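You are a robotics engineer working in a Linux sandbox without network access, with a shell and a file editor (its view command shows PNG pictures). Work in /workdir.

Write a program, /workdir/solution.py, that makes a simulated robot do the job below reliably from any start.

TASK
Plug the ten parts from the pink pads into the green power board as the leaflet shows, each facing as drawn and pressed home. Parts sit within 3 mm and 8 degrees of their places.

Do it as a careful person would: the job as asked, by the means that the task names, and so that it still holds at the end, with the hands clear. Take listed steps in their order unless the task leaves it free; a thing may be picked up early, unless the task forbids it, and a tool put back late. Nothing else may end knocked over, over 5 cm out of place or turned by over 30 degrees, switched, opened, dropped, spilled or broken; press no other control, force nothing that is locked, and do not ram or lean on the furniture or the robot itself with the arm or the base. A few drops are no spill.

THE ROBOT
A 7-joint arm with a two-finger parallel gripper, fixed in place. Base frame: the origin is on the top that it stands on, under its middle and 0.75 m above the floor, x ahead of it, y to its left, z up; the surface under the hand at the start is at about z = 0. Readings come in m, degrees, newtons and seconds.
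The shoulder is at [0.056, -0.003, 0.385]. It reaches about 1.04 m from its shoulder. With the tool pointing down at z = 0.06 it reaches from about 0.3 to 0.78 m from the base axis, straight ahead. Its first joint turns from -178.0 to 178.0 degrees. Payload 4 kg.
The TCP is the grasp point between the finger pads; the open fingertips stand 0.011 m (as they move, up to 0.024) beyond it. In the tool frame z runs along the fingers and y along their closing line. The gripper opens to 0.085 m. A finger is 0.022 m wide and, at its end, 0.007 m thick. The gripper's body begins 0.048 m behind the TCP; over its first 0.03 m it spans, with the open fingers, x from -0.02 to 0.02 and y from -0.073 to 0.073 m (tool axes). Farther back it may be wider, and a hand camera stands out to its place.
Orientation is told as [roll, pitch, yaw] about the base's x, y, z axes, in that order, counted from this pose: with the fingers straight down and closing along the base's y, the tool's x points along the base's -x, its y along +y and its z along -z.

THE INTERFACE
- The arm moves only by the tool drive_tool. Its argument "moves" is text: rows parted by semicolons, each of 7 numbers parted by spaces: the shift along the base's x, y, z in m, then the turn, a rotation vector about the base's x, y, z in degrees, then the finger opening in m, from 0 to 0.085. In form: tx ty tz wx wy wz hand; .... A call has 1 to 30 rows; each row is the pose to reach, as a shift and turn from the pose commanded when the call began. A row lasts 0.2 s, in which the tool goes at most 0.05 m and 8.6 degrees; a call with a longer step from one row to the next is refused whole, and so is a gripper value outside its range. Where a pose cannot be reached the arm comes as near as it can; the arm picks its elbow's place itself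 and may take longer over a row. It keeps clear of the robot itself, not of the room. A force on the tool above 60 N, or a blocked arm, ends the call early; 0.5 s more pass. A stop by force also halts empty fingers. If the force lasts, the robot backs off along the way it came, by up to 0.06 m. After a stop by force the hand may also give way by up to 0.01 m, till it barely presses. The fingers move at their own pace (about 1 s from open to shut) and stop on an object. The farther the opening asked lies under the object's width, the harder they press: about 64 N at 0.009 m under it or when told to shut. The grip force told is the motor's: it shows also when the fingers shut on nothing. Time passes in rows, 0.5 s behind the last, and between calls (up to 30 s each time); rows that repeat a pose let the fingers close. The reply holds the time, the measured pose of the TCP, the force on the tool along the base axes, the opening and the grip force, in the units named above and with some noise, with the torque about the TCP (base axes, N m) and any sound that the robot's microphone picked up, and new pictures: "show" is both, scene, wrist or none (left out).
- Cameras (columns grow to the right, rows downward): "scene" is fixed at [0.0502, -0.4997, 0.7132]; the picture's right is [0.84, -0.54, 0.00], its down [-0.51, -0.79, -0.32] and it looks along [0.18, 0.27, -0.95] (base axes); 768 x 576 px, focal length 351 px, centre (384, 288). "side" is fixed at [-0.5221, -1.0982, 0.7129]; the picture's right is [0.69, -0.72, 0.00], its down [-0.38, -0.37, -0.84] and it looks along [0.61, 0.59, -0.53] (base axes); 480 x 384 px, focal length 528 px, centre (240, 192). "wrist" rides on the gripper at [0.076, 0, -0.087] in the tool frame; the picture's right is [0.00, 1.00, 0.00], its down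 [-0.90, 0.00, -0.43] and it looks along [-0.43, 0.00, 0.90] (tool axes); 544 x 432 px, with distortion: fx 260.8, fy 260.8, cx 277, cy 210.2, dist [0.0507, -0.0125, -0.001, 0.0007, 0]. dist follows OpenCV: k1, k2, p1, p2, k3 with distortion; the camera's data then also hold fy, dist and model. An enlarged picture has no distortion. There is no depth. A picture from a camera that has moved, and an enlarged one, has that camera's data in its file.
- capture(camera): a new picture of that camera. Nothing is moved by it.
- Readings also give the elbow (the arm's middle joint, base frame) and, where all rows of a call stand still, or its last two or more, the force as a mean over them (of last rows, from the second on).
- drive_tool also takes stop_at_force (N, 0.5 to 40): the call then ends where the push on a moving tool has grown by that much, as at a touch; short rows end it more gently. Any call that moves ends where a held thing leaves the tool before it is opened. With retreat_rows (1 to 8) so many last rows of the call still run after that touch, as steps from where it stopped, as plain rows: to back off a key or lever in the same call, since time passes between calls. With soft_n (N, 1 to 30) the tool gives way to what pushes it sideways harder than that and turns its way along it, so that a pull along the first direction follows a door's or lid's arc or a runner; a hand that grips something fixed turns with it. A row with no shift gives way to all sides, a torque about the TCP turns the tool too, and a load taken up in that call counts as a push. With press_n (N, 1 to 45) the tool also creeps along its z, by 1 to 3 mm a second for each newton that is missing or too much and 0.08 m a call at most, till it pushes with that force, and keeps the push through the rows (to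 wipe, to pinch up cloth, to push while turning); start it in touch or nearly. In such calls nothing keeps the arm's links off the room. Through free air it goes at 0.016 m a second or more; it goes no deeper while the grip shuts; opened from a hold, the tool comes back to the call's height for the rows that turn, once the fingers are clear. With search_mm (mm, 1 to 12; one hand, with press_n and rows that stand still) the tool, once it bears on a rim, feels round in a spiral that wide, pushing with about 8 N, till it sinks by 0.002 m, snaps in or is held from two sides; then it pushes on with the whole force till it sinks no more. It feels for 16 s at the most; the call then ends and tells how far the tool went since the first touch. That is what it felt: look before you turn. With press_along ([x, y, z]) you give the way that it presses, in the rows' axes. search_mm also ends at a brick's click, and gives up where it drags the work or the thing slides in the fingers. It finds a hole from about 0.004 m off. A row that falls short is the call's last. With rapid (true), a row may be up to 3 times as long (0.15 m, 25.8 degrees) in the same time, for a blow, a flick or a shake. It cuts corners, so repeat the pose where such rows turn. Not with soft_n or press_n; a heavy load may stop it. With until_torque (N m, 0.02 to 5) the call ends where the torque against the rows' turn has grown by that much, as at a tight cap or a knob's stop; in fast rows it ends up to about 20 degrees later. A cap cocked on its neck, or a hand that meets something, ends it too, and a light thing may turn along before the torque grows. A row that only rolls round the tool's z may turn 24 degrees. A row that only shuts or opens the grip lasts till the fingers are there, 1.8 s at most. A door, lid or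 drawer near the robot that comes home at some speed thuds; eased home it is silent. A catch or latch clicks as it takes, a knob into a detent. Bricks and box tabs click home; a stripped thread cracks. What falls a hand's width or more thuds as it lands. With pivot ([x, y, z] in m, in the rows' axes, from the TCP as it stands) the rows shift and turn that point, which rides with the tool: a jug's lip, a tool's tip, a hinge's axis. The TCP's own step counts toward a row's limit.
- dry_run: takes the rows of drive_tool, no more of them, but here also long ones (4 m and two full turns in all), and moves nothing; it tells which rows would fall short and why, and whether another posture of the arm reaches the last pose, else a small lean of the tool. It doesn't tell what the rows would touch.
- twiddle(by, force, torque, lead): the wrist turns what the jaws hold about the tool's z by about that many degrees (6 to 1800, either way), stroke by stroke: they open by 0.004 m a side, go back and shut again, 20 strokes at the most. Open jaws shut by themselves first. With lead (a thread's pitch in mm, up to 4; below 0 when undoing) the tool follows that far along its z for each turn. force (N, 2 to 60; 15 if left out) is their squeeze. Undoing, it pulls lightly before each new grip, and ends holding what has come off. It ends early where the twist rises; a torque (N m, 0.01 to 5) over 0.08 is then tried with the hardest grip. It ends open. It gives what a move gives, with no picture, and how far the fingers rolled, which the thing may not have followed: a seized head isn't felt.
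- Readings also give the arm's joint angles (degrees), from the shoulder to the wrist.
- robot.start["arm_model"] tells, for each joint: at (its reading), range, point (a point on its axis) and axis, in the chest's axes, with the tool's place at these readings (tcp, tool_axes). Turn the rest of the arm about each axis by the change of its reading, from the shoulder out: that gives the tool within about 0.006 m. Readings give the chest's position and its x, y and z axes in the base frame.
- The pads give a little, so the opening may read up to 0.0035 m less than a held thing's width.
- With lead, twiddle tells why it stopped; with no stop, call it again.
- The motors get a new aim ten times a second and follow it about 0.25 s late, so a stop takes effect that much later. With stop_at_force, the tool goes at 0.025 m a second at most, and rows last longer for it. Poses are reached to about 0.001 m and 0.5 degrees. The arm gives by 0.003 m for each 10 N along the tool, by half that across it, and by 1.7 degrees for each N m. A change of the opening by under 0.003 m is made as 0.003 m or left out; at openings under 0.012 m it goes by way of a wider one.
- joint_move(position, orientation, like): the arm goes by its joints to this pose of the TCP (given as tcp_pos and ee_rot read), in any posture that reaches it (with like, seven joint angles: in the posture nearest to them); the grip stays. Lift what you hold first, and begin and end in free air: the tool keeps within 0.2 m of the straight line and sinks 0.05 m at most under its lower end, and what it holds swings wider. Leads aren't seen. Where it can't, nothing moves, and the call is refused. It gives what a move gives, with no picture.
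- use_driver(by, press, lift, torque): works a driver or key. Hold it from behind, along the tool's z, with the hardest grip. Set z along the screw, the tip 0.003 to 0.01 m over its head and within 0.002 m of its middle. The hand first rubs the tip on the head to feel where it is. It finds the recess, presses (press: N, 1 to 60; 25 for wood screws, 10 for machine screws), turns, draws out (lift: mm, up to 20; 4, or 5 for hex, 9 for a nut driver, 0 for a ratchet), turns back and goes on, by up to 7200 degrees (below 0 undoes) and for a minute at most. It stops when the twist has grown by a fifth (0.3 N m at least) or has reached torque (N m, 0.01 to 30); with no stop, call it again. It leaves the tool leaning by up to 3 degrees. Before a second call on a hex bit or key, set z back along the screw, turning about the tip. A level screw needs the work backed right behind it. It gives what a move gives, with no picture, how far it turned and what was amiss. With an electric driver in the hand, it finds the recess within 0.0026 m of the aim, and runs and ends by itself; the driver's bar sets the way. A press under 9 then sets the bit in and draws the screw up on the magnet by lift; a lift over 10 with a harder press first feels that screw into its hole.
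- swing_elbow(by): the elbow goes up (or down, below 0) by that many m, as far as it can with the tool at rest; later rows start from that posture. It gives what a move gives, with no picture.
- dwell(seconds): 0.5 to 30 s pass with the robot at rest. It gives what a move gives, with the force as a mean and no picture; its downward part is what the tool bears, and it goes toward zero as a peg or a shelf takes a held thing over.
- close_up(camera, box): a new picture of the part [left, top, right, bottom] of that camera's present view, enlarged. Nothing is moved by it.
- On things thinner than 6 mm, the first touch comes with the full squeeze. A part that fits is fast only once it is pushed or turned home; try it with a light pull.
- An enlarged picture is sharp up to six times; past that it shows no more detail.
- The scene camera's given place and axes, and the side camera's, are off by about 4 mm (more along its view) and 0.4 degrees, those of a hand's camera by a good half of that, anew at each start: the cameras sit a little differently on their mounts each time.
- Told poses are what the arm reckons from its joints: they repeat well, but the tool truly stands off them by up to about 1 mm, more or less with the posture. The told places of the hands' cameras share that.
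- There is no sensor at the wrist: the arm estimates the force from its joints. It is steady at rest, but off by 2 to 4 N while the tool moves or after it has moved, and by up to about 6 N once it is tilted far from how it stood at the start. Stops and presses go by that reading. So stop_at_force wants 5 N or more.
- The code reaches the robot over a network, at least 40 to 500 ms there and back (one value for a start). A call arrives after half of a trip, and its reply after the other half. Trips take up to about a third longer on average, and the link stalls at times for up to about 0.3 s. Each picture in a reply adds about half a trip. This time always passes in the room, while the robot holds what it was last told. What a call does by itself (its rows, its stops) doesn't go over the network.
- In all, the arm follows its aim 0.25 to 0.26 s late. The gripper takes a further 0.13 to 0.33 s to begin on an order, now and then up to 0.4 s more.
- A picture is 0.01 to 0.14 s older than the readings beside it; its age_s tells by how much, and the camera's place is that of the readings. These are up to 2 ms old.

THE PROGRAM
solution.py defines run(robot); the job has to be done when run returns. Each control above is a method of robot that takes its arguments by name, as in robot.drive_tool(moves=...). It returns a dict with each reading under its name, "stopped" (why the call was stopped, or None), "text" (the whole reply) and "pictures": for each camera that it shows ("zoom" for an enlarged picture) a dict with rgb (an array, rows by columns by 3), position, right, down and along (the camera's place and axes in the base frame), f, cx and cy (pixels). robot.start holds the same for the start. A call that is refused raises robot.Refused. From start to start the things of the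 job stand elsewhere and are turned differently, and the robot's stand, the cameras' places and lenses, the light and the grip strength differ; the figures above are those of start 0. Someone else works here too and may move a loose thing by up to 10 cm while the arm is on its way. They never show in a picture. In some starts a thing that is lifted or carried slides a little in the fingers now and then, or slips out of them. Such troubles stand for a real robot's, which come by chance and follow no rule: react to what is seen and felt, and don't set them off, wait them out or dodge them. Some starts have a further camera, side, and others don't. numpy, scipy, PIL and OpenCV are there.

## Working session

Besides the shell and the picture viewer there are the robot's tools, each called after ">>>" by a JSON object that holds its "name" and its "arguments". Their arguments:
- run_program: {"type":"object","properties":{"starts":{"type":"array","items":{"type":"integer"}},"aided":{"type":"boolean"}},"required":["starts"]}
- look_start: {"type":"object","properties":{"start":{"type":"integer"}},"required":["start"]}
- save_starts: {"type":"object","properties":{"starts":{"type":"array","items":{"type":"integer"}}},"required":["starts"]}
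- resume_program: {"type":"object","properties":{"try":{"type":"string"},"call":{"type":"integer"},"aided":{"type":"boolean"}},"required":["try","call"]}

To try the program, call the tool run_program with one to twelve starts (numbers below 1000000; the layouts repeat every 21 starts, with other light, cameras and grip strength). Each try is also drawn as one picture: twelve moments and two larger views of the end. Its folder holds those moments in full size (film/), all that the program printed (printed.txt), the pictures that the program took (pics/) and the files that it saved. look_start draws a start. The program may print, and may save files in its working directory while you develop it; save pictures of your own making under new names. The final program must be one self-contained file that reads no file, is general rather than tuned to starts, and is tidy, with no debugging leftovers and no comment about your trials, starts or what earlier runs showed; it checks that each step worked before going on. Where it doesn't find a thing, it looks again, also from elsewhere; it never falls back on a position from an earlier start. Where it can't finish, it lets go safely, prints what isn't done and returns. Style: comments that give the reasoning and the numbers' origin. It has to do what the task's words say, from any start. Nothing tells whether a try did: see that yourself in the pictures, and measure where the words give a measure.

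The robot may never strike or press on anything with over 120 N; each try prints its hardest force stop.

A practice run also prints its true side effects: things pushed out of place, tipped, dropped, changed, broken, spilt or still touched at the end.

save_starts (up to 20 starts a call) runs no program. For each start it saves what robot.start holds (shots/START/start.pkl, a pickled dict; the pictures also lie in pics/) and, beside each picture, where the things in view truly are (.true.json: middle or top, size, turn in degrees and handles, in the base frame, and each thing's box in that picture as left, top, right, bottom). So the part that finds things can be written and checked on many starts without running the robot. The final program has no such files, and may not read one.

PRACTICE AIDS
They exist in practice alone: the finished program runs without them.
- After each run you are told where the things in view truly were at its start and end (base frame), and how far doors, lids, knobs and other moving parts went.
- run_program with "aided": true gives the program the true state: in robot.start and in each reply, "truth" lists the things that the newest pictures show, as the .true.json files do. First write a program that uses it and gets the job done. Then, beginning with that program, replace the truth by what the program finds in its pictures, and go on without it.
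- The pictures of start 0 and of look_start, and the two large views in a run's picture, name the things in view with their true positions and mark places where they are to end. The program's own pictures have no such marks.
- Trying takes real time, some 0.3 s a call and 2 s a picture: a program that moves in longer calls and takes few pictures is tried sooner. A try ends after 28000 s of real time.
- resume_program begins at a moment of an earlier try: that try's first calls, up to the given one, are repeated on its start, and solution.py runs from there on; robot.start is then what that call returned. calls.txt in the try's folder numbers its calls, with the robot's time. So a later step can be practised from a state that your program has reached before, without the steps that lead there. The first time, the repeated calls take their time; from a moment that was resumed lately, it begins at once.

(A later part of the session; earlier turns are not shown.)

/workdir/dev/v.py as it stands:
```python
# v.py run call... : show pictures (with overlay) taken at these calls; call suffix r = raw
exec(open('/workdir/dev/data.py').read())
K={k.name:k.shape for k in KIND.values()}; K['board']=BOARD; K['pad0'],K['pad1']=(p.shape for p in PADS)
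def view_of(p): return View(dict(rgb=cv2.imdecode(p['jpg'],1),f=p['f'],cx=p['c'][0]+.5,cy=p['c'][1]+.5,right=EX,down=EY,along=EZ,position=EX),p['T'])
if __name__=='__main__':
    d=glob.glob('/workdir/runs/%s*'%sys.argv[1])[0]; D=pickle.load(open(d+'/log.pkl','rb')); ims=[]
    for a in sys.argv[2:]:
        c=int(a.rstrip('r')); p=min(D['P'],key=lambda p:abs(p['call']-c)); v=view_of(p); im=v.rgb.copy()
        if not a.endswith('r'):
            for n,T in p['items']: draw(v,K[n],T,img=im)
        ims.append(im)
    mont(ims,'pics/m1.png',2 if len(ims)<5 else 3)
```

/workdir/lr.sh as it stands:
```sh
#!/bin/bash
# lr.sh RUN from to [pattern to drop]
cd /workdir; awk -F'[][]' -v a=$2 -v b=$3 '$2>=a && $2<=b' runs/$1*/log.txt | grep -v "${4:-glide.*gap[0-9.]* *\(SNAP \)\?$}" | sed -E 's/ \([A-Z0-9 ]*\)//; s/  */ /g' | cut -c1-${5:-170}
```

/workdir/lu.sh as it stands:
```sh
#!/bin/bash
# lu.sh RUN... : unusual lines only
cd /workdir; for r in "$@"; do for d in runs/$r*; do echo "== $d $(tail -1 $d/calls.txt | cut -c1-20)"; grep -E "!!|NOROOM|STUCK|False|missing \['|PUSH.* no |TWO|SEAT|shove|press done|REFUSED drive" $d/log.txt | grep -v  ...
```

>>> {"name": "run_program", "arguments": {"starts": [294,295,296,297,298,299,300,301,302,303]}}

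```text
start 294: the program ran to its end; ended at 1160 s after 703 calls; force stops 0; side effects: none; picture: runs/052_start294/film.png
truly, at the start (base frame, m): power board middle [0.026, -0.425, 0.016], turned -94.0 degrees; controller module middle [0.083, -0.174, 0.018], turned -93.0 degrees; display module middle [0.075, -0.248, 0.018], turned -3.0 degrees; driver module middle [0.029, -0.162, 0.022], turned -3.0 degrees; driver module middle [0.019, -0.245, 0.022], turned -93.0 degrees; radio module middle [-0.028, -0.201, 0.03], turned -93.0 degrees; relay middle [0.04, -0.597, 0.025], turned -4.0 degrees; relay middle [0.091, -0.685, 0.025], turned -4.0 degrees; red blade fuse middle [0.037, -0.681, 0.02], turned -94.0 degrees; blue blade fuse middle [0.125, -0.659, 0.008], turned 47.0 degrees; terminal plug middle [0.027, -0.63, 0.013], turned -9.0 degrees; module pad middle [0.029, -0.204, 0.011], turned -93.0 degrees
truly, at the end (base frame, m): power board middle [0.026, -0.426, 0.016], turned -94.0 degrees; controller module middle [0.059, -0.365, 0.032], turned -94.0 degrees; display module middle [0.001, -0.362, 0.032], turned -94.0 degrees; driver module middle [-0.002, -0.416, 0.035], turned -94.0 degrees; driver module middle [0.058, -0.42, 0.035], turned -94.0 degrees; radio module middle [0.066, -0.463, 0.044], turned -94.0 degrees; relay middle [-0.016, -0.457, 0.039], turned -94.0 degrees; relay middle [0.025, -0.46, 0.039], turned -94.0 degrees; red blade fuse middle [0.063, -0.506, 0.034], turned 86.0 degrees; blue blade fuse middle [0.025, -0.504, 0.034], turned 86.0 degrees; terminal plug middle [-0.019, -0.501, 0.035], turned -94.0 degrees; pin header offcut middle [0.176, -0.361, 0.001], turned -110.0 degrees; lamp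 circuit board middle [0.225, -0.42, 0.011], turned -99.0 degrees; solder reel middle [0.215, -0.325, 0.011], turned -90.0 degrees; pin header offcut middle [0.273, -0.481, 0.001], turned -60.0 degrees; pin header offcut middle [0.29, -0.464, 0.001], turned 10.0 degrees
truly, parts that move: brass wool slides from 0 (shut) to 12 (open) mm: -0 at the start, -0 to -0 on the way, -0 at the end
All ten parts are plugged in.
[1, 1, 1, 1, 1, 1, 1, 1, 1, 1] 1646 s real

start 295: the program ran to its end; ended at 1667 s after 939 calls; force stops 0; side effects: none; picture: runs/052_start295/film.png
truly, at the start (base frame, m): power board middle [0.34, -0.269, 0.016], turned -45.0 degrees; controller module middle [0.197, -0.06, 0.018], turned -45.0 degrees; display module middle [0.288, -0.119, 0.012], turned -156.0 degrees; driver module middle [0.153, -0.092, 0.022], turned 45.0 degrees; driver module middle [0.209, -0.186, 0.014], turned -94.0 degrees; radio module middle [0.144, -0.16, 0.03], turned -45.0 degrees; relay middle [0.581, -0.383, 0.01], turned 32.0 degrees; relay middle [0.553, -0.418, 0.025], turned 45.0 degrees; red blade fuse middle [0.515, -0.457, 0.02], turned -45.0 degrees; blue blade fuse middle [0.416, -0.37, 0.002], turned 54.0 degrees; terminal plug middle [0.47, -0.532, 0.01], turned 1.0 degrees; relay pad middle [0.488, -0.424, 0.009], turned -45.0 degrees
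truly, at the end (base frame, m): power board middle [0.341, -0.269, 0.016], turned -45.0 degrees; controller module middle [0.318, -0.204, 0.032], turned -45.0 degrees; display module middle [0.277, -0.245, 0.032], turned -45.0 degrees; driver module middle [0.358, -0.241, 0.035], turned -45.0 degrees; driver module middle [0.316, -0.284, 0.036], turned -45.0 degrees; radio module middle [0.395, -0.263, 0.044], turned -45.0 degrees; relay middle [0.366, -0.292, 0.039], turned -45.0 degrees; relay middle [0.337, -0.322, 0.039], turned -45.0 degrees; red blade fuse middle [0.426, -0.295, 0.034], turned -46.0 degrees; blue blade fuse middle [0.399, -0.322, 0.034], turned 135.0 degrees; terminal plug middle [0.368, -0.353, 0.035], turned -45.0 degrees; pin header offcut middle [0.38, -0.13, 0.001], turned -65.0 degrees; relay pad middle [0.489, -0.425, 0.009], turned -45.0 degrees; module pad middle [0.184, -0.119, 0.011], turned -45.0 degrees; lamp circuit board middle [0.456, -0.138, 0.011], turned -54.0 degrees; pliers middle [0.559, -0.265, 0.008], turned -28.0 degrees
truly, parts that move: brass wool slides from 0 (shut) to 12 (open) mm: -0 at the start, -0 to -0 on the way, -0 at the end; temperature dial turns from -120 (shut) to 120 (open) degrees: -120 at the start, -120 to -120 on the way, -120 at the end; rover switch turns from -10 (shut) to 10 (open) degrees: -10 at the start, -10 to -10 on the way, -10 at the end
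the display (DISPLAY) has slid too far in the fingers; looking again
the display (DISPLAY) is not where it was; looking again
All ten parts are plugged in.
[1, 1, 1, 1, 1, 1, 1, 1, 1, 1] 2252 s real

start 296: the program ran to its end; ended at 1337 s after 701 calls; force stops 1, the hardest at 60 N; side effects: none; picture: runs/052_start296/film.png
truly, at the start (base frame, m): power board middle [0.042, -0.427, 0.016], turned -92.0 degrees; controller module middle [0.097, -0.186, 0.018], turned -92.0 degrees; display module middle [0.09, -0.26, 0.018], turned -2.0 degrees; driver module middle [0.043, -0.175, 0.022], turned -2.0 degrees; driver module middle [0.035, -0.259, 0.022], turned -92.0 degrees; radio module middle [-0.013, -0.215, 0.03], turned -92.0 degrees; relay middle [0.043, -0.567, 0.013], turned 135.0 degrees; relay middle [0.106, -0.689, 0.025], turned -1.0 degrees; red blade fuse middle [0.052, -0.688, 0.02], turned -91.0 degrees; blue blade fuse middle [0.109, -0.579, 0.008], turned -1.0 degrees; terminal plug middle [0.004, -0.733, 0.009], turned 124.0 degrees; lamp circuit board middle [0.225, -0.42, 0.011], turned -99.0 degrees; brass wool middle [0.33, -0.39, 0.022], slid to -0.0 (shut 0.0, open 0.012); solder reel middle [0.215, -0.325, 0.011], turned -90.0 degrees; brass tip cleaner middle [0.33, -0.39, 0.015], turned -90.0 degrees; pin header offcut middle [0.176, -0.361, 0.001], turned -110.0 degrees
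truly, at the end (base frame, m): power board middle [0.042, -0.428, 0.016], turned -92.0 degrees; controller module middle [0.074, -0.367, 0.032], turned -92.0 degrees; display module middle [0.017, -0.365, 0.032], turned -93.0 degrees; driver module middle [0.014, -0.419, 0.035], turned -92.0 degrees; driver module middle [0.074, -0.422, 0.035], turned -92.0 degrees; radio module middle [0.083, -0.464, 0.044], turned -92.0 degrees; relay middle [0.001, -0.46, 0.039], turned -93.0 degrees; relay middle [0.043, -0.462, 0.039], turned -93.0 degrees; red blade fuse middle [0.081, -0.508, 0.034], turned -93.0 degrees; blue blade fuse middle [0.043, -0.506, 0.034], turned -93.0 degrees; terminal plug middle [-0.001, -0.505, 0.035], turned -93.0 degrees; pin header offcut middle [0.176, -0.361, 0.001], turned -110.0 degrees; lamp circuit board middle [0.225, -0.42, 0.011], turned -99.0 degrees; solder reel middle [0.215, -0.325, 0.011], turned -90.0 degrees; pin header offcut middle [0.273, -0.481, 0.001], turned -60.0 degrees; brass wool middle [0.33, -0.39, 0.022], slid to -0.0 (shut 0.0, open 0.012)
truly, parts that move: brass wool slides from 0 (shut) to 12 (open) mm: -0 at the start, -0 to -0 on the way, -0 at the end
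All ten parts are plugged in.
[1, 1, 1, 1, 1, 1, 1, 1, 1, 1] 1858 s real

start 297: the program ran to its end; ended at 4330 s after 2357 calls; force stops 0; side effects: none; picture: runs/052_start297/film.png
truly, at the start (base frame, m): power board middle [0.057, -0.43, 0.016], turned -99.0 degrees; controller module middle [0.099, -0.184, 0.018], turned -96.0 degrees; display module middle [0.121, -0.279, 0.01], turned 94.0 degrees; driver module middle [0.046, -0.17, 0.022], turned -6.0 degrees; driver module middle [0.031, -0.253, 0.022], turned -96.0 degrees; radio module middle [-0.013, -0.206, 0.03], turned -96.0 degrees; relay middle [0.032, -0.578, 0.014], turned -12.0 degrees; relay middle [0.095, -0.687, 0.025], turned 0.0 degrees; red blade fuse middle [0.041, -0.687, 0.02], turned -90.0 degrees; blue blade fuse middle [0.129, -0.685, 0.007], turned 47.0 degrees; terminal plug middle [-0.009, -0.684, 0.013], turned 105.0 degrees; pliers middle [0.208, -0.583, 0.008], turned -73.0 degrees; lamp circuit board middle [0.225, -0.42, 0.011], turned -99.0 degrees; pin header offcut middle [0.273, -0.481, 0.001], turned -60.0 degrees; relay pad middle [0.045, -0.645, 0.009], turned -90.0 degrees; pin header offcut middle [0.29, -0.464, 0.001], turned 10.0 degrees
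truly, at the end (base frame, m): power board middle [0.057, -0.436, 0.016], turned -99.0 degrees; controller module middle [0.097, -0.38, 0.032], turned -100.0 degrees; display module middle [0.04, -0.371, 0.032], turned -99.0 degrees; driver module middle [0.031, -0.424, 0.035], turned -100.0 degrees; driver module middle [0.09, -0.434, 0.035], turned -99.0 degrees; radio module middle [0.094, -0.477, 0.044], turned -100.0 degrees; relay middle [0.054, -0.47, 0.039], turned -100.0 degrees; relay middle [0.012, -0.463, 0.039], turned -100.0 degrees; red blade fuse middle [0.086, -0.52, 0.034], turned 80.0 degrees; blue blade fuse middle [0.048, -0.514, 0.034], turned -99.0 degrees; terminal plug middle [0.005, -0.507, 0.035], turned -99.0 degrees; pin header offcut middle [0.176, -0.361, 0.001], turned -110.0 degrees; lamp circuit board middle [0.225, -0.42, 0.011], turned -99.0 degrees; solder reel middle [0.215, -0.325, 0.011], turned -90.0 degrees; pliers middle [0.208, -0.583, 0.008], turned -73.0 degrees; module pad middle [0.043, -0.212, 0.011], turned -96.0 degrees
truly, parts that move: brass wool slides from 0 (shut) to 12 (open) mm: -0 at the start, -0 to -0 on the way, -0 at the end
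the red fuse (10 A) has slid too far in the fingers; looking again
the red fuse (10 A) has slid too far in the fingers; looking again
the red fuse (10 A) has slid too far in the fingers; looking again
the red fuse (10 A) has slid too far in the fingers; looking again
the red fuse (10 A) has slid too far in the fingers; looking again
the red fuse (10 A) has slid too far in the fingers; looking again
the red fuse (10 A) does not go in; looking again
All ten parts are plugged in.
[1, 1, 1, 1, 1, 1, 1, 1, 1, 1] 5289 s real

start 298: the program ran to its end; ended at 1499 s after 772 calls; force stops 0; side effects: none; picture: runs/052_start298/film.png
truly, at the start (base frame, m): power board middle [0.018, -0.434, 0.016], turned -89.0 degrees; controller module middle [0.064, -0.172, 0.018], turned -86.0 degrees; display module middle [0.065, -0.247, 0.018], turned 4.0 degrees; driver module middle [0.009, -0.167, 0.022], turned 4.0 degrees; driver module middle [0.009, -0.251, 0.022], turned -86.0 degrees; radio module middle [-0.042, -0.212, 0.03], turned -86.0 degrees; relay middle [0.126, -0.731, 0.012], turned -29.0 degrees; relay middle [0.093, -0.686, 0.025], turned -1.0 degrees; red blade fuse middle [0.039, -0.684, 0.02], turned -91.0 degrees; blue blade fuse middle [-0.026, -0.71, 0.008], turned 68.0 degrees; terminal plug middle [0.035, -0.616, 0.013], turned -97.0 degrees
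truly, at the end (base frame, m): power board middle [0.018, -0.435, 0.016], turned -89.0 degrees; controller module middle [0.047, -0.371, 0.032], turned -89.0 degrees; display module middle [-0.011, -0.373, 0.032], turned -89.0 degrees; driver module middle [-0.01, -0.427, 0.035], turned -88.0 degrees; driver module middle [0.05, -0.426, 0.035], turned -89.0 degrees; radio module middle [0.062, -0.468, 0.045], turned -89.0 degrees; relay middle [0.021, -0.468, 0.039], turned -89.0 degrees; relay middle [-0.021, -0.469, 0.039], turned -89.0 degrees; red blade fuse middle [0.062, -0.512, 0.034], turned -89.0 degrees; blue blade fuse middle [0.024, -0.513, 0.034], turned 91.0 degrees; terminal plug middle [-0.02, -0.514, 0.035], turned -89.0 degrees; lamp circuit board middle [0.225, -0.42, 0.011], turned -99.0 degrees; relay pad middle [0.044, -0.642, 0.009], turned -91.0 degrees; solder reel middle [0.215, -0.325, 0.011], turned -90.0 degrees; module pad middle [0.015, -0.208, 0.011], turned -86.0 degrees; pliers middle [0.208, -0.583, 0.008], turned -73.0 degrees
truly, parts that move: brass wool slides from 0 (shut) to 12 (open) mm: -0 at the start, -0 to -0 on the way, -0 at the end; rover switch turns from -10 (shut) to 10 (open) degrees: -10 at the start, -10 to -10 on the way, -10 at the end
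the part slipped out of the fingers; looking again
All ten parts are plugged in.
[1, 1, 1, 1, 1, 1, 1, 1, 1, 1] 1972 s real

start 299: the program ran to its end; ended at 1395 s after 752 calls; force stops 0; side effects: none; picture: runs/052_start299/film.png
truly, at the start (base frame, m): power board middle [0.07, -0.418, 0.016], turned -91.0 degrees; controller module middle [0.099, -0.175, 0.018], turned -93.0 degrees; display module middle [0.09, -0.249, 0.018], turned -3.0 degrees; driver module middle [0.045, -0.162, 0.022], turned -3.0 degrees; driver module middle [0.034, -0.246, 0.022], turned -93.0 degrees; radio module middle [-0.012, -0.201, 0.03], turned -93.0 degrees; relay middle [-0.001, -0.66, 0.014], turned -131.0 degrees; relay middle [0.103, -0.668, 0.025], turned 0.0 degrees; red blade fuse middle [0.049, -0.668, 0.02], turned -90.0 degrees; blue blade fuse middle [0.065, -0.7, 0.008], turned 73.0 degrees; terminal plug middle [0.01, -0.564, 0.013], turned 86.0 degrees; brass wool middle [0.33, -0.39, 0.022], slid to -0.0 (shut 0.0, open 0.012); fume extractor switch middle [0.52, -0.495, 0.149], turned to -10.0 degrees (shut -10.0, open 10.0); lamp circuit board middle [0.225, -0.42, 0.011], turned -99.0 degrees; brass tip cleaner middle [0.33, -0.39, 0.015], turned -90.0 degrees; pin header offcut middle [0.29, -0.464, 0.001], turned 10.0 degrees
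truly, at the end (base frame, m): power board middle [0.07, -0.418, 0.016], turned -91.0 degrees; controller module middle [0.101, -0.356, 0.032], turned -91.0 degrees; display module middle [0.043, -0.355, 0.032], turned -91.0 degrees; driver module middle [0.042, -0.409, 0.035], turned -91.0 degrees; driver module middle [0.102, -0.41, 0.035], turned -91.0 degrees; radio module middle [0.112, -0.452, 0.044], turned -90.0 degrees; relay middle [0.072, -0.452, 0.039], turned -91.0 degrees; relay middle [0.03, -0.451, 0.039], turned -91.0 degrees; red blade fuse middle [0.111, -0.496, 0.034], turned -91.0 degrees; blue blade fuse middle [0.073, -0.496, 0.034], turned -91.0 degrees; terminal plug middle [0.029, -0.495, 0.035], turned -91.0 degrees; pin header offcut middle [0.176, -0.361, 0.001], turned -110.0 degrees; lamp circuit board middle [0.225, -0.42, 0.011], turned -99.0 degrees; solder reel middle [0.215, -0.325, 0.011], turned -90.0 degrees; pin header offcut middle [0.273, -0.481, 0.001], turned -60.0 degrees; pin header offcut middle [0.29, -0.464, 0.001], turned 10.0 degrees
truly, parts that move: brass wool slides from 0 (shut) to 12 (open) mm: -0 at the start, -0 to -0 on the way, -0 at the end; fume extractor switch turns from -10 (shut) to 10 (open) degrees: -10 at the start, -10 to -10 on the way, -10 at the end
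All ten parts are plugged in.
[1, 1, 1, 1, 1, 1, 1, 1, 1, 1] 1855 s real

start 300: the program ran to its end; ended at 1321 s after 643 calls; force stops 0; side effects: none; picture: runs/052_start300/film.png
truly, at the start (base frame, m): power board middle [0.05, -0.43, 0.016], turned -90.0 degrees; controller module middle [0.081, -0.174, 0.018], turned -87.0 degrees; display module middle [0.119, -0.264, 0.01], turned -106.0 degrees; driver module middle [0.026, -0.168, 0.022], turned 3.0 degrees; driver module middle [0.025, -0.252, 0.022], turned -87.0 degrees; radio module middle [-0.026, -0.213, 0.03], turned -87.0 degrees; relay middle [0.037, -0.571, 0.014], turned -5.0 degrees; relay middle [0.095, -0.687, 0.025], turned 0.0 degrees; red blade fuse middle [0.041, -0.687, 0.02], turned -90.0 degrees; blue blade fuse middle [0.15, -0.714, 0.002], turned -74.0 degrees; terminal plug middle [0.037, -0.732, 0.007], turned 179.0 degrees; module pad middle [0.031, -0.21, 0.011], turned -87.0 degrees
truly, at the end (base frame, m): power board middle [0.05, -0.431, 0.016], turned -90.0 degrees; controller module middle [0.08, -0.368, 0.032], turned -90.0 degrees; display module middle [0.022, -0.369, 0.032], turned -90.0 degrees; driver module middle [0.022, -0.423, 0.035], turned -90.0 degrees; driver module middle [0.082, -0.423, 0.035], turned -90.0 degrees; radio module middle [0.093, -0.465, 0.044], turned -90.0 degrees; relay middle [0.052, -0.465, 0.039], turned -90.0 degrees; relay middle [0.01, -0.465, 0.039], turned -90.0 degrees; red blade fuse middle [0.092, -0.509, 0.034], turned -90.0 degrees; blue blade fuse middle [0.054, -0.509, 0.034], turned -90.0 degrees; terminal plug middle [0.01, -0.509, 0.035], turned -90.0 degrees; pin header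 offcut middle [0.176, -0.361, 0.001], turned -110.0 degrees; module pad middle [0.031, -0.209, 0.011], turned -87.0 degrees; solder reel middle [0.215, -0.325, 0.011], turned -90.0 degrees; lamp circuit board middle [0.225, -0.42, 0.011], turned -99.0 degrees; relay pad middle [0.045, -0.646, 0.009], turned -90.0 degrees
truly, parts that move: brass wool slides from 0 (shut) to 12 (open) mm: -0 at the start, -0 to -0 on the way, -0 at the end
All ten parts are plugged in.
[1, 1, 1, 1, 1, 1, 1, 1, 1, 1] 1727 s real

start 301: the program ran to its end; ended at 1084 s after 664 calls; force stops 0; side effects: none; picture: runs/052_start301/film.png
truly, at the start (base frame, m): power board middle [0.337, -0.287, 0.016], turned -48.0 degrees; controller module middle [0.197, -0.06, 0.018], turned -45.0 degrees; display module middle [0.25, -0.143, 0.015], turned -138.0 degrees; driver module middle [0.153, -0.092, 0.022], turned 45.0 degrees; driver module middle [0.284, -0.111, 0.014], turned 46.0 degrees; radio module middle [0.144, -0.16, 0.03], turned -45.0 degrees; relay middle [0.534, -0.341, 0.011], turned 94.0 degrees; relay middle [0.553, -0.418, 0.025], turned 45.0 degrees; red blade fuse middle [0.515, -0.457, 0.02], turned -45.0 degrees; blue blade fuse middle [0.612, -0.427, 0.002], turned -57.0 degrees; terminal plug middle [0.424, -0.455, 0.013], turned 164.0 degrees; fume extractor switch middle [0.718, 0.018, 0.149], turned to -10.0 degrees (shut -10.0, open 10.0); extractor rotor middle [0.681, 0.045, 0.074], turned to 0.0 degrees (shut 0.0, open 360.0); fume extractor middle [0.686, 0.05, 0.073], turned -45.0 degrees; soldering iron middle [0.505, 0.066, 0.036], turned 45.0 degrees; soldering station switch middle [0.458, 0.19, 0.091], turned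 to -10.0 degrees (shut -10.0, open 10.0)
truly, at the end (base frame, m): power board middle [0.337, -0.288, 0.016], turned -48.0 degrees; controller module middle [0.317, -0.221, 0.032], turned -48.0 degrees; display module middle [0.275, -0.261, 0.032], turned -48.0 degrees; driver module middle [0.356, -0.26, 0.035], turned -47.0 degrees; driver module middle [0.312, -0.301, 0.035], turned -49.0 degrees; radio module middle [0.392, -0.284, 0.044], turned -48.0 degrees; relay middle [0.331, -0.34, 0.039], turned -48.0 degrees; relay middle [0.362, -0.311, 0.039], turned -48.0 degrees; red blade fuse middle [0.421, -0.317, 0.034], turned 132.0 degrees; blue blade fuse middle [0.393, -0.343, 0.034], turned 133.0 degrees; terminal plug middle [0.361, -0.372, 0.035], turned -48.0 degrees; lamp circuit board middle [0.456, -0.138, 0.011], turned -54.0 degrees; pliers middle [0.559, -0.265, 0.008], turned -28.0 degrees; relay pad middle [0.488, -0.425, 0.009], turned -45.0 degrees; solder reel middle [0.382, -0.078, 0.011], turned -45.0 degrees; module pad middle [0.184, -0.12, 0.011], turned -45.0 degrees
truly, parts that move: fume extractor switch turns from -10 (shut) to 10 (open) degrees: -10 at the start, -10 to -10 on the way, -10 at the end; extractor rotor turns from 0 (shut) to 360 (open) degrees: 0 at the start, 0 to 0 on the way, 0 at the end; soldering station switch turns from -10 (shut) to 10 (open) degrees: -10 at the start, -10 to -10 on the way, -10 at the end; brass wool slides from 0 (shut) to 12 (open) mm: -0 at the start, -0 to -0 on the way, -0 at the end
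All ten parts are plugged in.
[1, 1, 1, 1, 1, 1, 1, 1, 1, 1] 1424 s real

start 302: the program ran to its end; ended at 2467 s after 1151 calls; force stops 0; side effects: none; picture: runs/052_start302/film.png
truly, at the start (base frame, m): power board middle [0.028, -0.424, 0.016], turned -96.0 degrees; controller module middle [0.115, -0.17, 0.018], turned -91.0 degrees; display module middle [0.11, -0.245, 0.018], turned -1.0 degrees; driver module middle [0.061, -0.16, 0.022], turned -1.0 degrees; driver module middle [0.036, -0.265, 0.014], turned -44.0 degrees; radio module middle [0.006, -0.201, 0.03], turned -91.0 degrees; relay middle [0.02, -0.577, 0.014], turned 20.0 degrees; relay middle [0.108, -0.688, 0.025], turned -1.0 degrees; red blade fuse middle [0.054, -0.687, 0.02], turned -91.0 degrees; blue blade fuse middle [0.021, -0.61, 0.008], turned 173.0 degrees; terminal plug middle [0.027, -0.688, 0.013], turned -45.0 degrees; relay pad middle [0.059, -0.645, 0.009], turned -91.0 degrees; module pad middle [0.063, -0.202, 0.011], turned -91.0 degrees; lamp circuit board middle [0.225, -0.42, 0.011], turned -99.0 degrees; pliers middle [0.208, -0.583, 0.008], turned -73.0 degrees
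truly, at the end (base frame, m): power board middle [0.026, -0.426, 0.016], turned -96.0 degrees; controller module middle [0.063, -0.367, 0.032], turned -95.0 degrees; display module middle [0.005, -0.361, 0.032], turned -96.0 degrees; driver module middle [0.006, -0.446, 0.032], turned 78.0 degrees; driver module middle [0.059, -0.421, 0.035], turned -96.0 degrees; radio module middle [0.065, -0.464, 0.044], turned -97.0 degrees; relay middle [0.025, -0.46, 0.039], turned -96.0 degrees; relay middle [-0.017, -0.456, 0.039], turned -97.0 degrees; red blade fuse middle [0.06, -0.508, 0.034], turned -96.0 degrees; blue blade fuse middle [0.022, -0.504, 0.034], turned 84.0 degrees; terminal plug middle [-0.021, -0.5, 0.035], turned -96.0 degrees; pin header offcut middle [0.176, -0.361, 0.001], turned -110.0 degrees; lamp circuit board middle [0.225, -0.42, 0.011], turned -99.0 degrees; solder reel middle [0.215, -0.325, 0.011], turned -90.0 degrees; module pad middle [0.063, -0.202, 0.011], turned -91.0 degrees; relay pad middle [0.059, -0.646, 0.009], turned -91.0 degrees
truly, parts that move: brass wool slides from 0 (shut) to 12 (open) mm: -0 at the start, -0 to -0 on the way, -0 at the end; rover switch turns from -10 (shut) to 10 (open) degrees: -10 at the start, -10 to -10 on the way, -10 at the end; caster ball turns from 0 (shut) to 360 (open) degrees: 0 at the start, 0 to 0 on the way, 0 at the end
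the part slipped out of the fingers; looking again
the part slipped out of the fingers; looking again
the driver (DRIVE B) is nowhere in sight; looking again
the driver (DRIVE B) is nowhere in sight
the fingers find no room at the driver (DRIVE B); looking again
the fingers find no room at the driver (DRIVE B)
the fingers find no room at the driver (DRIVE B); looking again
the fingers find no room at the driver (DRIVE B)
Not plugged in: driver (DRIVE B)
[1, 1, 1, 0, 1, 1, 1, 1, 1, 1] 3155 s real

start 303: the program ran to its end; ended at 1225 s after 758 calls; force stops 0; side effects: none; picture: runs/052_start303/film.png
truly, at the start (base frame, m): power board middle [0.066, -0.431, 0.016], turned -92.0 degrees; controller module middle [0.088, -0.17, 0.018], turned -85.0 degrees; display module middle [0.113, -0.275, 0.012], turned 127.0 degrees; driver module middle [0.033, -0.165, 0.022], turned 5.0 degrees; driver module middle [0.035, -0.25, 0.022], turned -85.0 degrees; radio module middle [-0.018, -0.213, 0.03], turned -85.0 degrees; relay middle [0.068, -0.601, 0.014], turned 0.0 degrees; relay middle [0.095, -0.687, 0.025], turned 0.0 degrees; red blade fuse middle [0.041, -0.687, 0.02], turned -90.0 degrees; blue blade fuse middle [0.105, -0.572, 0.008], turned 24.0 degrees; terminal plug middle [-0.014, -0.597, 0.013], turned 144.0 degrees; brass wool middle [0.33, -0.39, 0.022], slid to -0.0 (shut 0.0, open 0.012); lamp circuit board middle [0.225, -0.42, 0.011], turned -99.0 degrees; solder reel middle [0.215, -0.325, 0.011], turned -90.0 degrees; soldering iron middle [0.404, -0.31, 0.036], turned 0.0 degrees; brass tip cleaner middle [0.33, -0.39, 0.015], turned -90.0 degrees
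truly, at the end (base frame, m): power board middle [0.066, -0.431, 0.016], turned -92.0 degrees; controller module middle [0.098, -0.37, 0.032], turned -92.0 degrees; display module middle [0.04, -0.369, 0.032], turned -92.0 degrees; driver module middle [0.038, -0.423, 0.035], turned -92.0 degrees; driver module middle [0.098, -0.425, 0.035], turned -92.0 degrees; radio module middle [0.107, -0.467, 0.044], turned -92.0 degrees; relay middle [0.024, -0.464, 0.039], turned -93.0 degrees; relay middle [0.066, -0.465, 0.039], turned -92.0 degrees; red blade fuse middle [0.105, -0.511, 0.034], turned 88.0 degrees; blue blade fuse middle [0.067, -0.51, 0.034], turned 88.0 degrees; terminal plug middle [0.023, -0.508, 0.035], turned -92.0 degrees; pin header offcut middle [0.176, -0.361, 0.001], turned -110.0 degrees; module pad middle [0.039, -0.207, 0.011], turned -84.0 degrees; lamp circuit board middle [0.225, -0.42, 0.011], turned -99.0 degrees; solder reel middle [0.215, -0.325, 0.011], turned -90.0 degrees; relay pad middle [0.045, -0.645, 0.009], turned -90.0 degrees
truly, parts that move: brass wool slides from 0 (shut) to 12 (open) mm: -0 at the start, -0 to -0 on the way, -0 at the end
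the part slipped out of the fingers; looking again
All ten parts are plugged in.
[1, 1, 1, 1, 1, 1, 1, 1, 1, 1] 1759 s real
```

```bash
cd /workdir && ./lu.sh 052_start302 052_start296 052_start295 | cut -c1-120
```

```text
== runs/052_start302 1151 2466.2 s close_
[178] !! travel Slipped the part slipped out of the fingers
[178] !! insert Slipped the part slipped out of the fingers
[210] PLAN driver at [39.2,-261.6,14.4] tilt101 TWO>0 24s w11.0 bite4.5 ax0 lean 51/50 camdn
[295] PLAN driver at [32.6,-208.5,14.4] tilt101 TWO>0 42s w20.4 bite5.1 ax0 lean 41/60 camup
[344] !! travel Slipped the part slipped out of the fingers
[344] !! insert Slipped the part slipped out of the fingers
[370] spot missing ['driver']
[375] spot missing ['driver']
[380] spot missing ['driver']
[385] spot missing ['driver']
[390] spot missing ['driver']
[394] spot missing ['driver']
[399] spot missing ['driver']
[404] spot missing ['driver']
[409] spot missing ['driver']
[418] inspect driver False -0.55/0.26 [8.6,-202.6,32.5]
[423] inspect driver False -0.79/0.15 [13.6,-203.5,24.2]
[429] inspect driver False -0.77/0.13 [12.7,-203.3,24.2]
[434] spot missing ['driver']
[457] spot missing ['driver']
[463] spot missing ['driver']
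[468] spot missing ['driver']
[477] inspect driver False -0.71/0.09 [204.4,-327.5,-0.8]
[477] spot missing ['driver']
[482] spot missing ['driver']
[486] spot missing ['driver']
[491] spot missing ['driver']
[496] spot missing ['driver']
[500] spot missing ['driver']
[505] spot missing ['driver']
[510] spot missing ['driver']
[559] PLAN relay at [16.2,-570.2,13.5] tilt90 TWO>90 27s w21.7 bite9.6 ax0 lean 1/1 camdn
[696] PUSH relay (-0.0,-0.2)7.9@0 6.9@5 6.1@9 5.9@14 5.7@18 5.3@22 [1/5.4] 5.2@26 [1/5.3] 5.1@30 [1/5.1] 4.1@2
[699] STUCK
[729] PUSH relay  -0.5@50 -0.4@2 no 50
[731] press done
[794] PLAN blue fuse at [20.1,-612.7,7.9] tilt86 TWO>86 10s w19.1 bite3.2 ax0 lean 1/1 camup
[823] PLAN blue fuse at [1.9,-602.9,7.9] tilt86 SEAT 9s w19.1 bite2.7 ax0 lean 46/40 camup
[887] PUSH blue fuse 6.1@13 6.6@1 no 13
[897] PUSH blue fuse 6.5@11 7.1@3 no 11
[925] PLAN terminal plug at [28.9,-684.5,12.5] tilt90 TWO>90 11s w20.8 bite6.9 ax0 lean 15/15 camdn
[1038] spot missing ['driver']
[1042] spot missing ['driver']
[1051] PLAN NOROOM driver [6.6,-440.9,32.9] 3s
[1082] PLAN NOROOM driver [6.7,-440.8,32.7] 2s
[1104] PLAN NOROOM driver [6.7,-440.8,32.6] 2s
[1135] PLAN NOROOM driver [6.4,-441.0,32.7] 2s
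== runs/052_start296 700 1337.0 s close_u
[34] spot missing ['terminal plug']
[175] PUSH driver (0.5,0.1)6.1@2 5.4@5 5.0@10 5.0@17 5.0@22 [0/5.1] 5.0@29 [0/5.0] 4.8@33 [0/4.8] 3.4@36 [5/4.
[351] PLAN relay at [36.9,-572.3,14.4] tilt102 TWO>90 46s w32.0 bite6.0 ax2 lean 12/9 camdn
[456] PUSH red fuse 6.1@15 6.6@1 no 15
[467] PUSH red fuse 6.1@15 6.4@1 no 15
[484] PUSH red fuse 5.9@15 6.6@3 no 15
[512] PLAN blue fuse at [108.3,-575.6,7.9] tilt86 TWO>86 33s w19.1 bite3.6 ax0 lean 1/1 camdn
[538] PLAN blue fuse at [111.8,-646.8,7.9] tilt86 SEAT 26s w19.1 bite2.7 ax0 lean 46/40 camup
== runs/052_start295 938 1666.5 s close_u
[138] !! insert Mishap the display has slid too far in the fingers
[193] !! pick Mishap the display is not where it was
[327] PLAN driver at [213.9,-186.4,14.4] tilt101 TWO>101 57s w11.0 bite6.0 ax0 lean 9/9 camup
[405] inspect radio False -0.27/0.39 [300.8,-188.2,30.5]
[488] PUSH radio (-0.0,-0.0)5.3@0 2.9@0 0.4@0 -0.0@4 -0.0@11 -0.0@14 -0.0@21 [1/0.1] 0.1@25 [1/0.1] 0.1@32 [1/
[514] PUSH radio (-0.2,-0.2)5.4@0 2.5@1 0.1@0 -0.4@4 -0.5@10 -0.5@16 -0.4@19 -0.4@26 [1/-0.4] -0.4@30 [1/-0.4]
[540] PLAN relay at [576.8,-376.6,11.0] tilt91 TWO>90 33s w32.0 bite6.1 ax2 lean 12/4 camup
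[714] PUSH red fuse (0.1,0.2)6.0@0 5.6@4 5.5@9 5.6@15 5.4@19 5.4@23 [1/5.5] 5.3@29 [1/5.4] 5.4@34 [1/5.4] 5.1@
[748] PLAN blue fuse at [413.6,-368.5,1.9] tilt86 TWO>86 9s w19.1 bite3.6 ax0 lean 1/1 camdn
[777] PLAN blue fuse at [508.4,-410.1,7.9] tilt86 SEAT 9s w19.1 bite2.7 ax0 lean 46/40 camup
[867] PLAN terminal plug at [469.6,-529.5,9.3] tilt90 TWO>90 18s w22.0 bite5.4 ax2 lean 12/5 camup
```

```bash
cd /workdir && ./lu.sh 052_start297 | cut -c1-100 | awk 'NR<75'
```

```text
== runs/052_start297 2354 4329.5 s close_
[270] PLAN relay at [33.8,-570.0,12.2] tilt91 TWO>90 36s w21.7 bite7.3 ax0 lean 6/5 camdn
[334] PUSH relay (-0.0,0.1)7.4@1 7.3@6 7.3@10 7.4@16 7.3@20 7.4@25 [1/7.4] 7.3@1 no 25
[351] PUSH relay (-0.0,0.1)7.3@0 7.2@5 7.2@9 7.4@16 7.3@19 7.3@23 [0/7.3] 7.3@29 [1/7.3] 7.3@1 no 29
[382] PUSH relay (0.0,0.5)7.2@0 7.0@6 6.9@10 7.0@16 7.0@20 7.1@24 [0/7.1] 7.0@29 [1/7.0] 7.0@33 [1/7
[396] inspect relay False 0.32/0.38 [39.2,-447.5,27.8]
[423] spot missing ['relay']
[429] spot missing ['relay']
[438] PLAN relay at [43.3,-460.8,34.9] tilt105 TWO>90 23s w21.7 bite5.9 ax0 lean 5/20 camup
[617] PUSH red fuse (0.0,-0.2)5.9@1 5.0@3 5.0@9 4.8@13 4.8@16 4.8@22 [0/4.8] 4.6@26 [0/4.7] 4.7@29 [
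[648] PUSH red fuse (0.0,0.0)5.8@1 4.8@3 4.9@10 4.9@13 4.9@17 4.9@22 [0/4.9] 4.9@26 [0/4.9] 4.9@31 [
[653] !! insert Mishap the red fuse has slid too far in the fingers
[699] PLAN red fuse at [57.5,-642.8,6.5] tilt87 TWO>86 18s w19.1 bite2.1 ax0 lean 2/1 camdn
[728] PLAN red fuse at [58.8,-644.8,6.5] tilt88 TWO>86 12s w19.1 bite2.1 ax0 lean 3/1 camdn
[757] PLAN red fuse at [70.7,-645.0,7.9] tilt86 SEAT 9s w19.1 bite2.7 ax0 lean 46/40 camdn
[843] PUSH red fuse (-0.1,-0.4)6.0@0 5.1@3 5.1@8 5.1@11 5.1@17 5.2@21 [0/5.1] 5.1@24 [0/5.2] 4.9@31 
[848] !! insert Mishap the red fuse has slid too far in the fingers
[892] PLAN red fuse at [66.8,-653.7,6.7] tilt88 TWO>86 12s w19.1 bite1.8 ax0 lean 2/4 camdn
[927] PLAN red fuse at [-12.8,-599.8,7.9] tilt86 SEAT 10s w19.1 bite2.5 ax0 lean 51/35 camdn
[1014] PUSH red fuse (-0.1,0.0)5.8@0 4.7@3 4.8@9 4.7@12 4.7@16 4.8@22 [0/4.8] 4.7@26 [0/4.7] 4.8@31 
[1019] !! insert Mishap the red fuse has slid too far in the fingers
[1066] PLAN red fuse at [73.2,-644.5,6.4] tilt87 TWO>86 11s w19.1 bite2.1 ax0 lean 2/1 camdn
[1089] PLAN red fuse at [58.8,-645.5,6.5] tilt87 TWO>86 12s w19.1 bite2.1 ax0 lean 2/1 camup
[1123] PLAN red fuse at [71.9,-645.3,7.9] tilt86 SEAT 9s w19.1 bite2.7 ax0 lean 46/40 camdn
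[1207] PUSH red fuse (-0.0,-0.2)5.8@0 4.5@2 4.5@7 4.5@12 4.5@16 4.5@20 4.5@25 [0/4.5] 4.4@29 [0/4.5]
[1212] !! insert Mishap the red fuse has slid too far in the fingers
[1261] PLAN blue fuse at [126.8,-682.7,5.8] tilt103 TWO>86 9s w19.1 bite2.1 ax0 lean 12/19 camup
[1285] PLAN blue fuse at [-13.9,-599.0,6.6] tilt87 TWO>86 8s w19.1 bite2.1 ax0 lean 2/1 camdn
[1314] PLAN blue fuse at [97.7,-651.4,7.9] tilt86 SEAT 7s w19.1 bite2.7 ax0 lean 46/40 camup
[1405] PUSH blue fuse (-0.0,-0.1)6.2@1 3.8@1 3.8@6 3.7@12 3.6@16 3.6@20 3.6@25 [0/3.5] 3.5@29 [0/3.5
[1498] PLAN red fuse at [59.0,-645.3,7.9] tilt86 TWO>86 10s w19.1 bite3.6 ax0 lean 1/1 camup
[1528] PLAN red fuse at [-10.3,-248.9,7.9] tilt86 TWO>86 9s w19.1 bite3.6 ax0 lean 1/1 camdn
[1560] PLAN NOROOM red fuse [31.7,-652.3,6.0] 1s
[1570] shove done
[1581] PLAN red fuse at [33.4,-648.6,7.9] tilt86 TWO>86 10s w19.1 bite3.6 ax0 lean 1/1 camdn
[1606] PLAN NOROOM red fuse [65.5,-654.0,6.0] 1s
[1616] shove done
[1627] PLAN red fuse at [54.6,-641.3,6.6] tilt87 TWO>86 10s w19.1 bite2.4 ax0 lean 2/1 camdn
[1649] PLAN red fuse at [31.9,-651.6,6.6] tilt88 TWO>86 9s w19.1 bite2.1 ax0 lean 3/1 camdn
[1678] PLAN NOROOM red fuse [63.7,-652.4,5.9] 1s
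[1690] shove done
[1696] PLAN red fuse at [65.6,-651.3,7.9] tilt86 SEAT 9s w19.1 bite2.7 ax0 lean 46/40 camdn
[1782] PUSH red fuse (-0.2,-0.2)6.0@1 5.0@4 5.1@10 5.1@13 5.2@18 5.2@22 [1/5.2] 5.2@25 [0/5.2] 5.2@3
[1787] !! insert Mishap the red fuse has slid too far in the fingers
[1834] PLAN red fuse at [58.3,-645.3,6.4] tilt87 TWO>86 9s w19.1 bite2.1 ax0 lean 2/1 camdn
[1866] PLAN red fuse at [-9.8,-247.7,7.9] tilt86 TWO>86 10s w19.1 bite3.6 ax0 lean 1/1 camdn
[1914] PLAN red fuse at [33.0,-652.1,7.9] tilt86 SEAT 8s w19.1 bite2.2 ax0 lean 51/35 camdn
[1940] !! stand Mishap the red fuse has slid too far in the fingers
[1951] !! stand Mishap the red fuse has slid too far in the fingers
[1997] PLAN red fuse at [71.1,-645.9,7.9] tilt86 TWO>86 9s w19.1 bite3.6 ax0 lean 1/1 camdn
[2024] PLAN red fuse at [32.5,-652.4,7.9] tilt86 SEAT 9s w19.1 bite2.2 ax0 lean 51/35 camdn
[2116] PUSH red fuse (0.0,0.3)6.2@0 4.7@3 4.7@7 4.7@12 4.7@16 4.7@21 [0/4.6] 4.7@25 [0/4.8] 4.8@29 [
[2144] PUSH red fuse (-0.2,0.3)5.8@1 4.7@4 4.7@7 4.5@13 4.5@16 4.5@20 [0/4.6] 4.5@26 [0/4.4] 4.4@29 
[2175] PUSH red fuse (0.8,0.0)6.2@1 4.2@3 4.2@8 4.2@12 4.3@17 4.3@21 [0/4.3] 4.3@25 [0/4.3] 4.3@30 [
[2178] !! insert Mishap the red fuse does not go in
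[2283] PUSH red fuse 5.9@20 6.5@2 no 20
[2300] PUSH red fuse (0.3,-0.0)7.0@3 6.1@7 5.8@11 5.7@15 5.8@18 5.8@24 [0/5.8] 6.2@3 no 24
[2311] PUSH red fuse 6.1@14 6.6@3 no 14
```

```bash
cd /workdir && cat > lh.sh <<'E'
#!/bin/bash
# lh.sh RUN from to : plans, held changes, pushes
cd /workdir; ./lr.sh $1 $2 $3 zzzz 500 | grep -E "PUSH|PLAN|held|board|!!|inspect|STUCK" | sed -E 's/\[[0-9]+\/[-0-9.]+\] //g; s/PUSH [a-z ]*/P /; s/ grip .*//; s/ at .* w/ w/; s/ tip .*//' | cut -c1-${4:-140}
E
chmod +x lh.sh; ./lh.sh 052_start297 0 60 | head -20; ./lh.sh 052_start297 300 396;  ./lh.sh 052_start297 575 655
```

```text
[21] board [56.9,-429.5,22.0] -99.5
[37] inspect controller True 0.93/0.79 [98.4,-184.6,16.8]
[38] PLAN controller w45.7 bite4.5 ax0 lean 34/35 camup
[53] held [-0.0,0.2,0.6] [-0.1,-0.1,-0.3] 0.81
[59] held [-0.0,0.2,0.6] [-0.1,-0.1,-0.4] 0.79
[301] inspect relay True 0.68/0.76 [-11.9,-238.9,12.9]
[302] PLAN relay w21.7 bite6.0 ax0 lean 50/40 camup
[312] held [0.6,0.1,1.5] [0.2,2.9,-0.0] 0.72
[315] held [0.6,0.1,1.5] [0.6,3.8,-0.5] 0.74
[319] board [-0.7,-0.9,-0.0] 0.63
[320] held [0.6,0.1,1.5] [0.3,3.7,-0.3] 0.73
[322] board [0.2,0.5,-0.2] 0.59
[323] held [0.6,0.1,1.5] [0.3,3.8,-0.2] 0.73
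[334] P (-0.0,0.1)7.4@1 7.3@6 7.3@10 7.4@16 7.3@20 7.4@25 7.3@1 no 25
[335] held [0.6,0.1,1.5] [0.3,3.8,-0.2] 0.73
[338] board [0.0,-0.2,0.2] 0.60
[339] held [0.6,0.1,1.5] [0.3,3.7,-0.2] 0.74
[351] P (-0.0,0.1)7.3@0 7.2@5 7.2@9 7.4@16 7.3@19 7.3@23 7.3@29 7.3@1 no 29
[352] held [0.6,0.1,1.5] [0.3,3.7,-0.1] 0.73
[355] board [0.1,-0.1,0.3] 0.60
[356] held [0.6,0.1,1.5] [0.3,3.7,-0.2] 0.74
[382] P (0.0,0.5)7.2@0 7.0@6 6.9@10 7.0@16 7.0@20 7.1@24 7.0@29 7.0@33 7.0@37 6.8@44 6.1@46 4.2@47 4.3@3 no 47
[383] held [0.3,0.2,1.3] [-0.2,2.3,0.6] 0.73
[396] inspect relay False 0.32/0.38 [39.2,-447.5,27.8]
[579] held [0.1,-0.2,0.0] [-0.2,0.0,0.1] 0.54
[585] held [0.1,-0.3,0.0] [0.0,-0.0,-0.0] 0.65
[588] board [-0.8,-0.2,0.5] 0.49
[589] held [0.2,-0.0,0.1] [0.5,0.1,-0.0] 0.48
[591] board [-0.1,0.3,-0.5] 0.51
[592] held [0.3,0.2,0.1] [0.1,0.2,-0.0] 0.49
[617] P (0.0,-0.2)5.9@1 5.0@3 5.0@9 4.8@13 4.8@16 4.8@22 4.6@26 4.7@29 4.5@35 4.0@38 4.6@42 4.6@45 3.7@47 3.7@1 no 47
[618] held [0.8,0.4,-2.4] [-0.2,8.1,-0.7] 0.63
[621] board [0.1,-0.6,0.2] 0.51
[622] held [0.8,0.4,-2.4] [-0.2,8.1,-0.7] 0.65
[648] P (0.0,0.0)5.8@1 4.8@3 4.9@10 4.9@13 4.9@17 4.9@22 4.9@26 4.9@31 4.9@35 4.7@39 4.6@44 4.6@47 4.8@2 no 47
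[649] held [0.7,0.4,-2.5] [-0.2,8.2,-0.7] 0.65
[652] board [-0.1,-1.0,-0.1] 0.50
[653] held [0.7,0.3,-2.5] [0.1,8.3,-0.9] 0.60
[653] !! insert Mishap the red fuse has slid too far in the fingers
```

```bash
cd /workdir && python dev/v.py 052_start297 312 312r 320 588 591 592 && ./lr.sh 052_start297 0 1500 zzzz 500 | grep PUSH | grep SNAP | sed -E 's/\[[0-9]+\/[-0-9.]+\] //g; s/PUSH//' | cut -c1-150;  ./lh.sh 052_start297 2270 2354 | grep -v held
```

```text
[77]  controller (-0.1,-0.2)6.0@1 5.1@5 4.1@9 3.8@12 3.1@19 2.2@19 (0.2,-0.3)-1.1@20 (0.2,-0.3)-1.2@-2 SNAP
[126]  display (0.0,-0.0)6.4@3 5.2@7 4.8@10 4.5@15 4.3@21 2.9@24 2.5@28 (0.5,-0.0)-0.2@28 (0.5,-0.0)-0.2@1 SNAP
[165]  driver (0.6,-0.1)6.1@3 5.4@7 5.0@10 4.6@16 2.6@16 (0.2,0.1)-0.1@16 (0.2,0.1)-0.1@0 SNAP
[211]  driver (0.2,0.0)6.5@4 5.2@8 4.9@10 4.6@16 3.0@18 (0.0,0.1)0.1@18 (0.0,-0.0)0.1@2 SNAP
[258]  radio (-0.1,0.1)5.7@0 3.3@4 2.8@6 2.4@9 0.4@12 (1.1,-0.6)-2.2@10 (1.2,-0.6)-2.2@1 SNAP
[502]  relay (-0.1,-0.6)8.1@2 7.1@5 6.5@9 6.2@14 5.7@18 5.3@22 4.0@24 3.7@28 3.4@32 (0.2,0.1)-0.5@29 (0.3,0.2)-0.4@2 SNAP
[557]  relay (0.1,0.2)7.4@1 6.5@4 6.0@7 5.4@12 5.0@17 4.8@21 3.3@23 3.1@27 2.7@31 (0.1,-1.3)-1.4@28 (0.2,-1.2)-1.4@3 SNAP
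[1429]  blue fuse (-0.3,0.2)6.1@1 4.1@-1 3.3@3 2.5@6 2.1@11 2.0@15 2.0@19 1.8@23 1.7@29 1.6@33 1.2@37 (0.2,1.2)-4.4@32 (0.2,1.2)-4.3@1 SNAP
[1472]  terminal plug (-0.1,0.3)7.2@2 6.1@4 5.2@8 5.2@13 3.6@14 (0.4,-0.1)0.2@14 (0.4,-0.0)0.2@2 SNAP
[2272] board [-0.2,-0.4,-0.1] 0.50
[2275] board [0.1,0.1,-0.4] 0.45
[2283] P (0.3,0.1)6.9@3 6.2@6 5.9@11 5.9@14 5.9@20 6.5@2 no 20
[2287] board [0.1,-0.0,0.3] 0.48
[2300] P (0.3,-0.0)7.0@3 6.1@7 5.8@11 5.7@15 5.8@18 5.8@24 6.2@3 no 24
[2304] board [-0.2,-0.0,-0.1] 0.46
[2311] P (1.2,0.2)7.0@2 6.1@6 6.1@11 6.1@14 6.6@3 no 14
[2315] board [0.1,-0.0,-0.2] 0.47
[2336] P (-0.7,0.0)7.1@3 6.2@6 6.0@10 5.6@14 5.1@18 5.0@22 4.9@27 5.0@31 4.6@34 4.5@38 (0.3,0.3)-1.3@33 (0.4,0.3)-1.2@2 SNAP
[2340] board [-0.1,-0.6,0.4] 0.49
[2350] board [56.9,-436.5,22.0] -99.8
```

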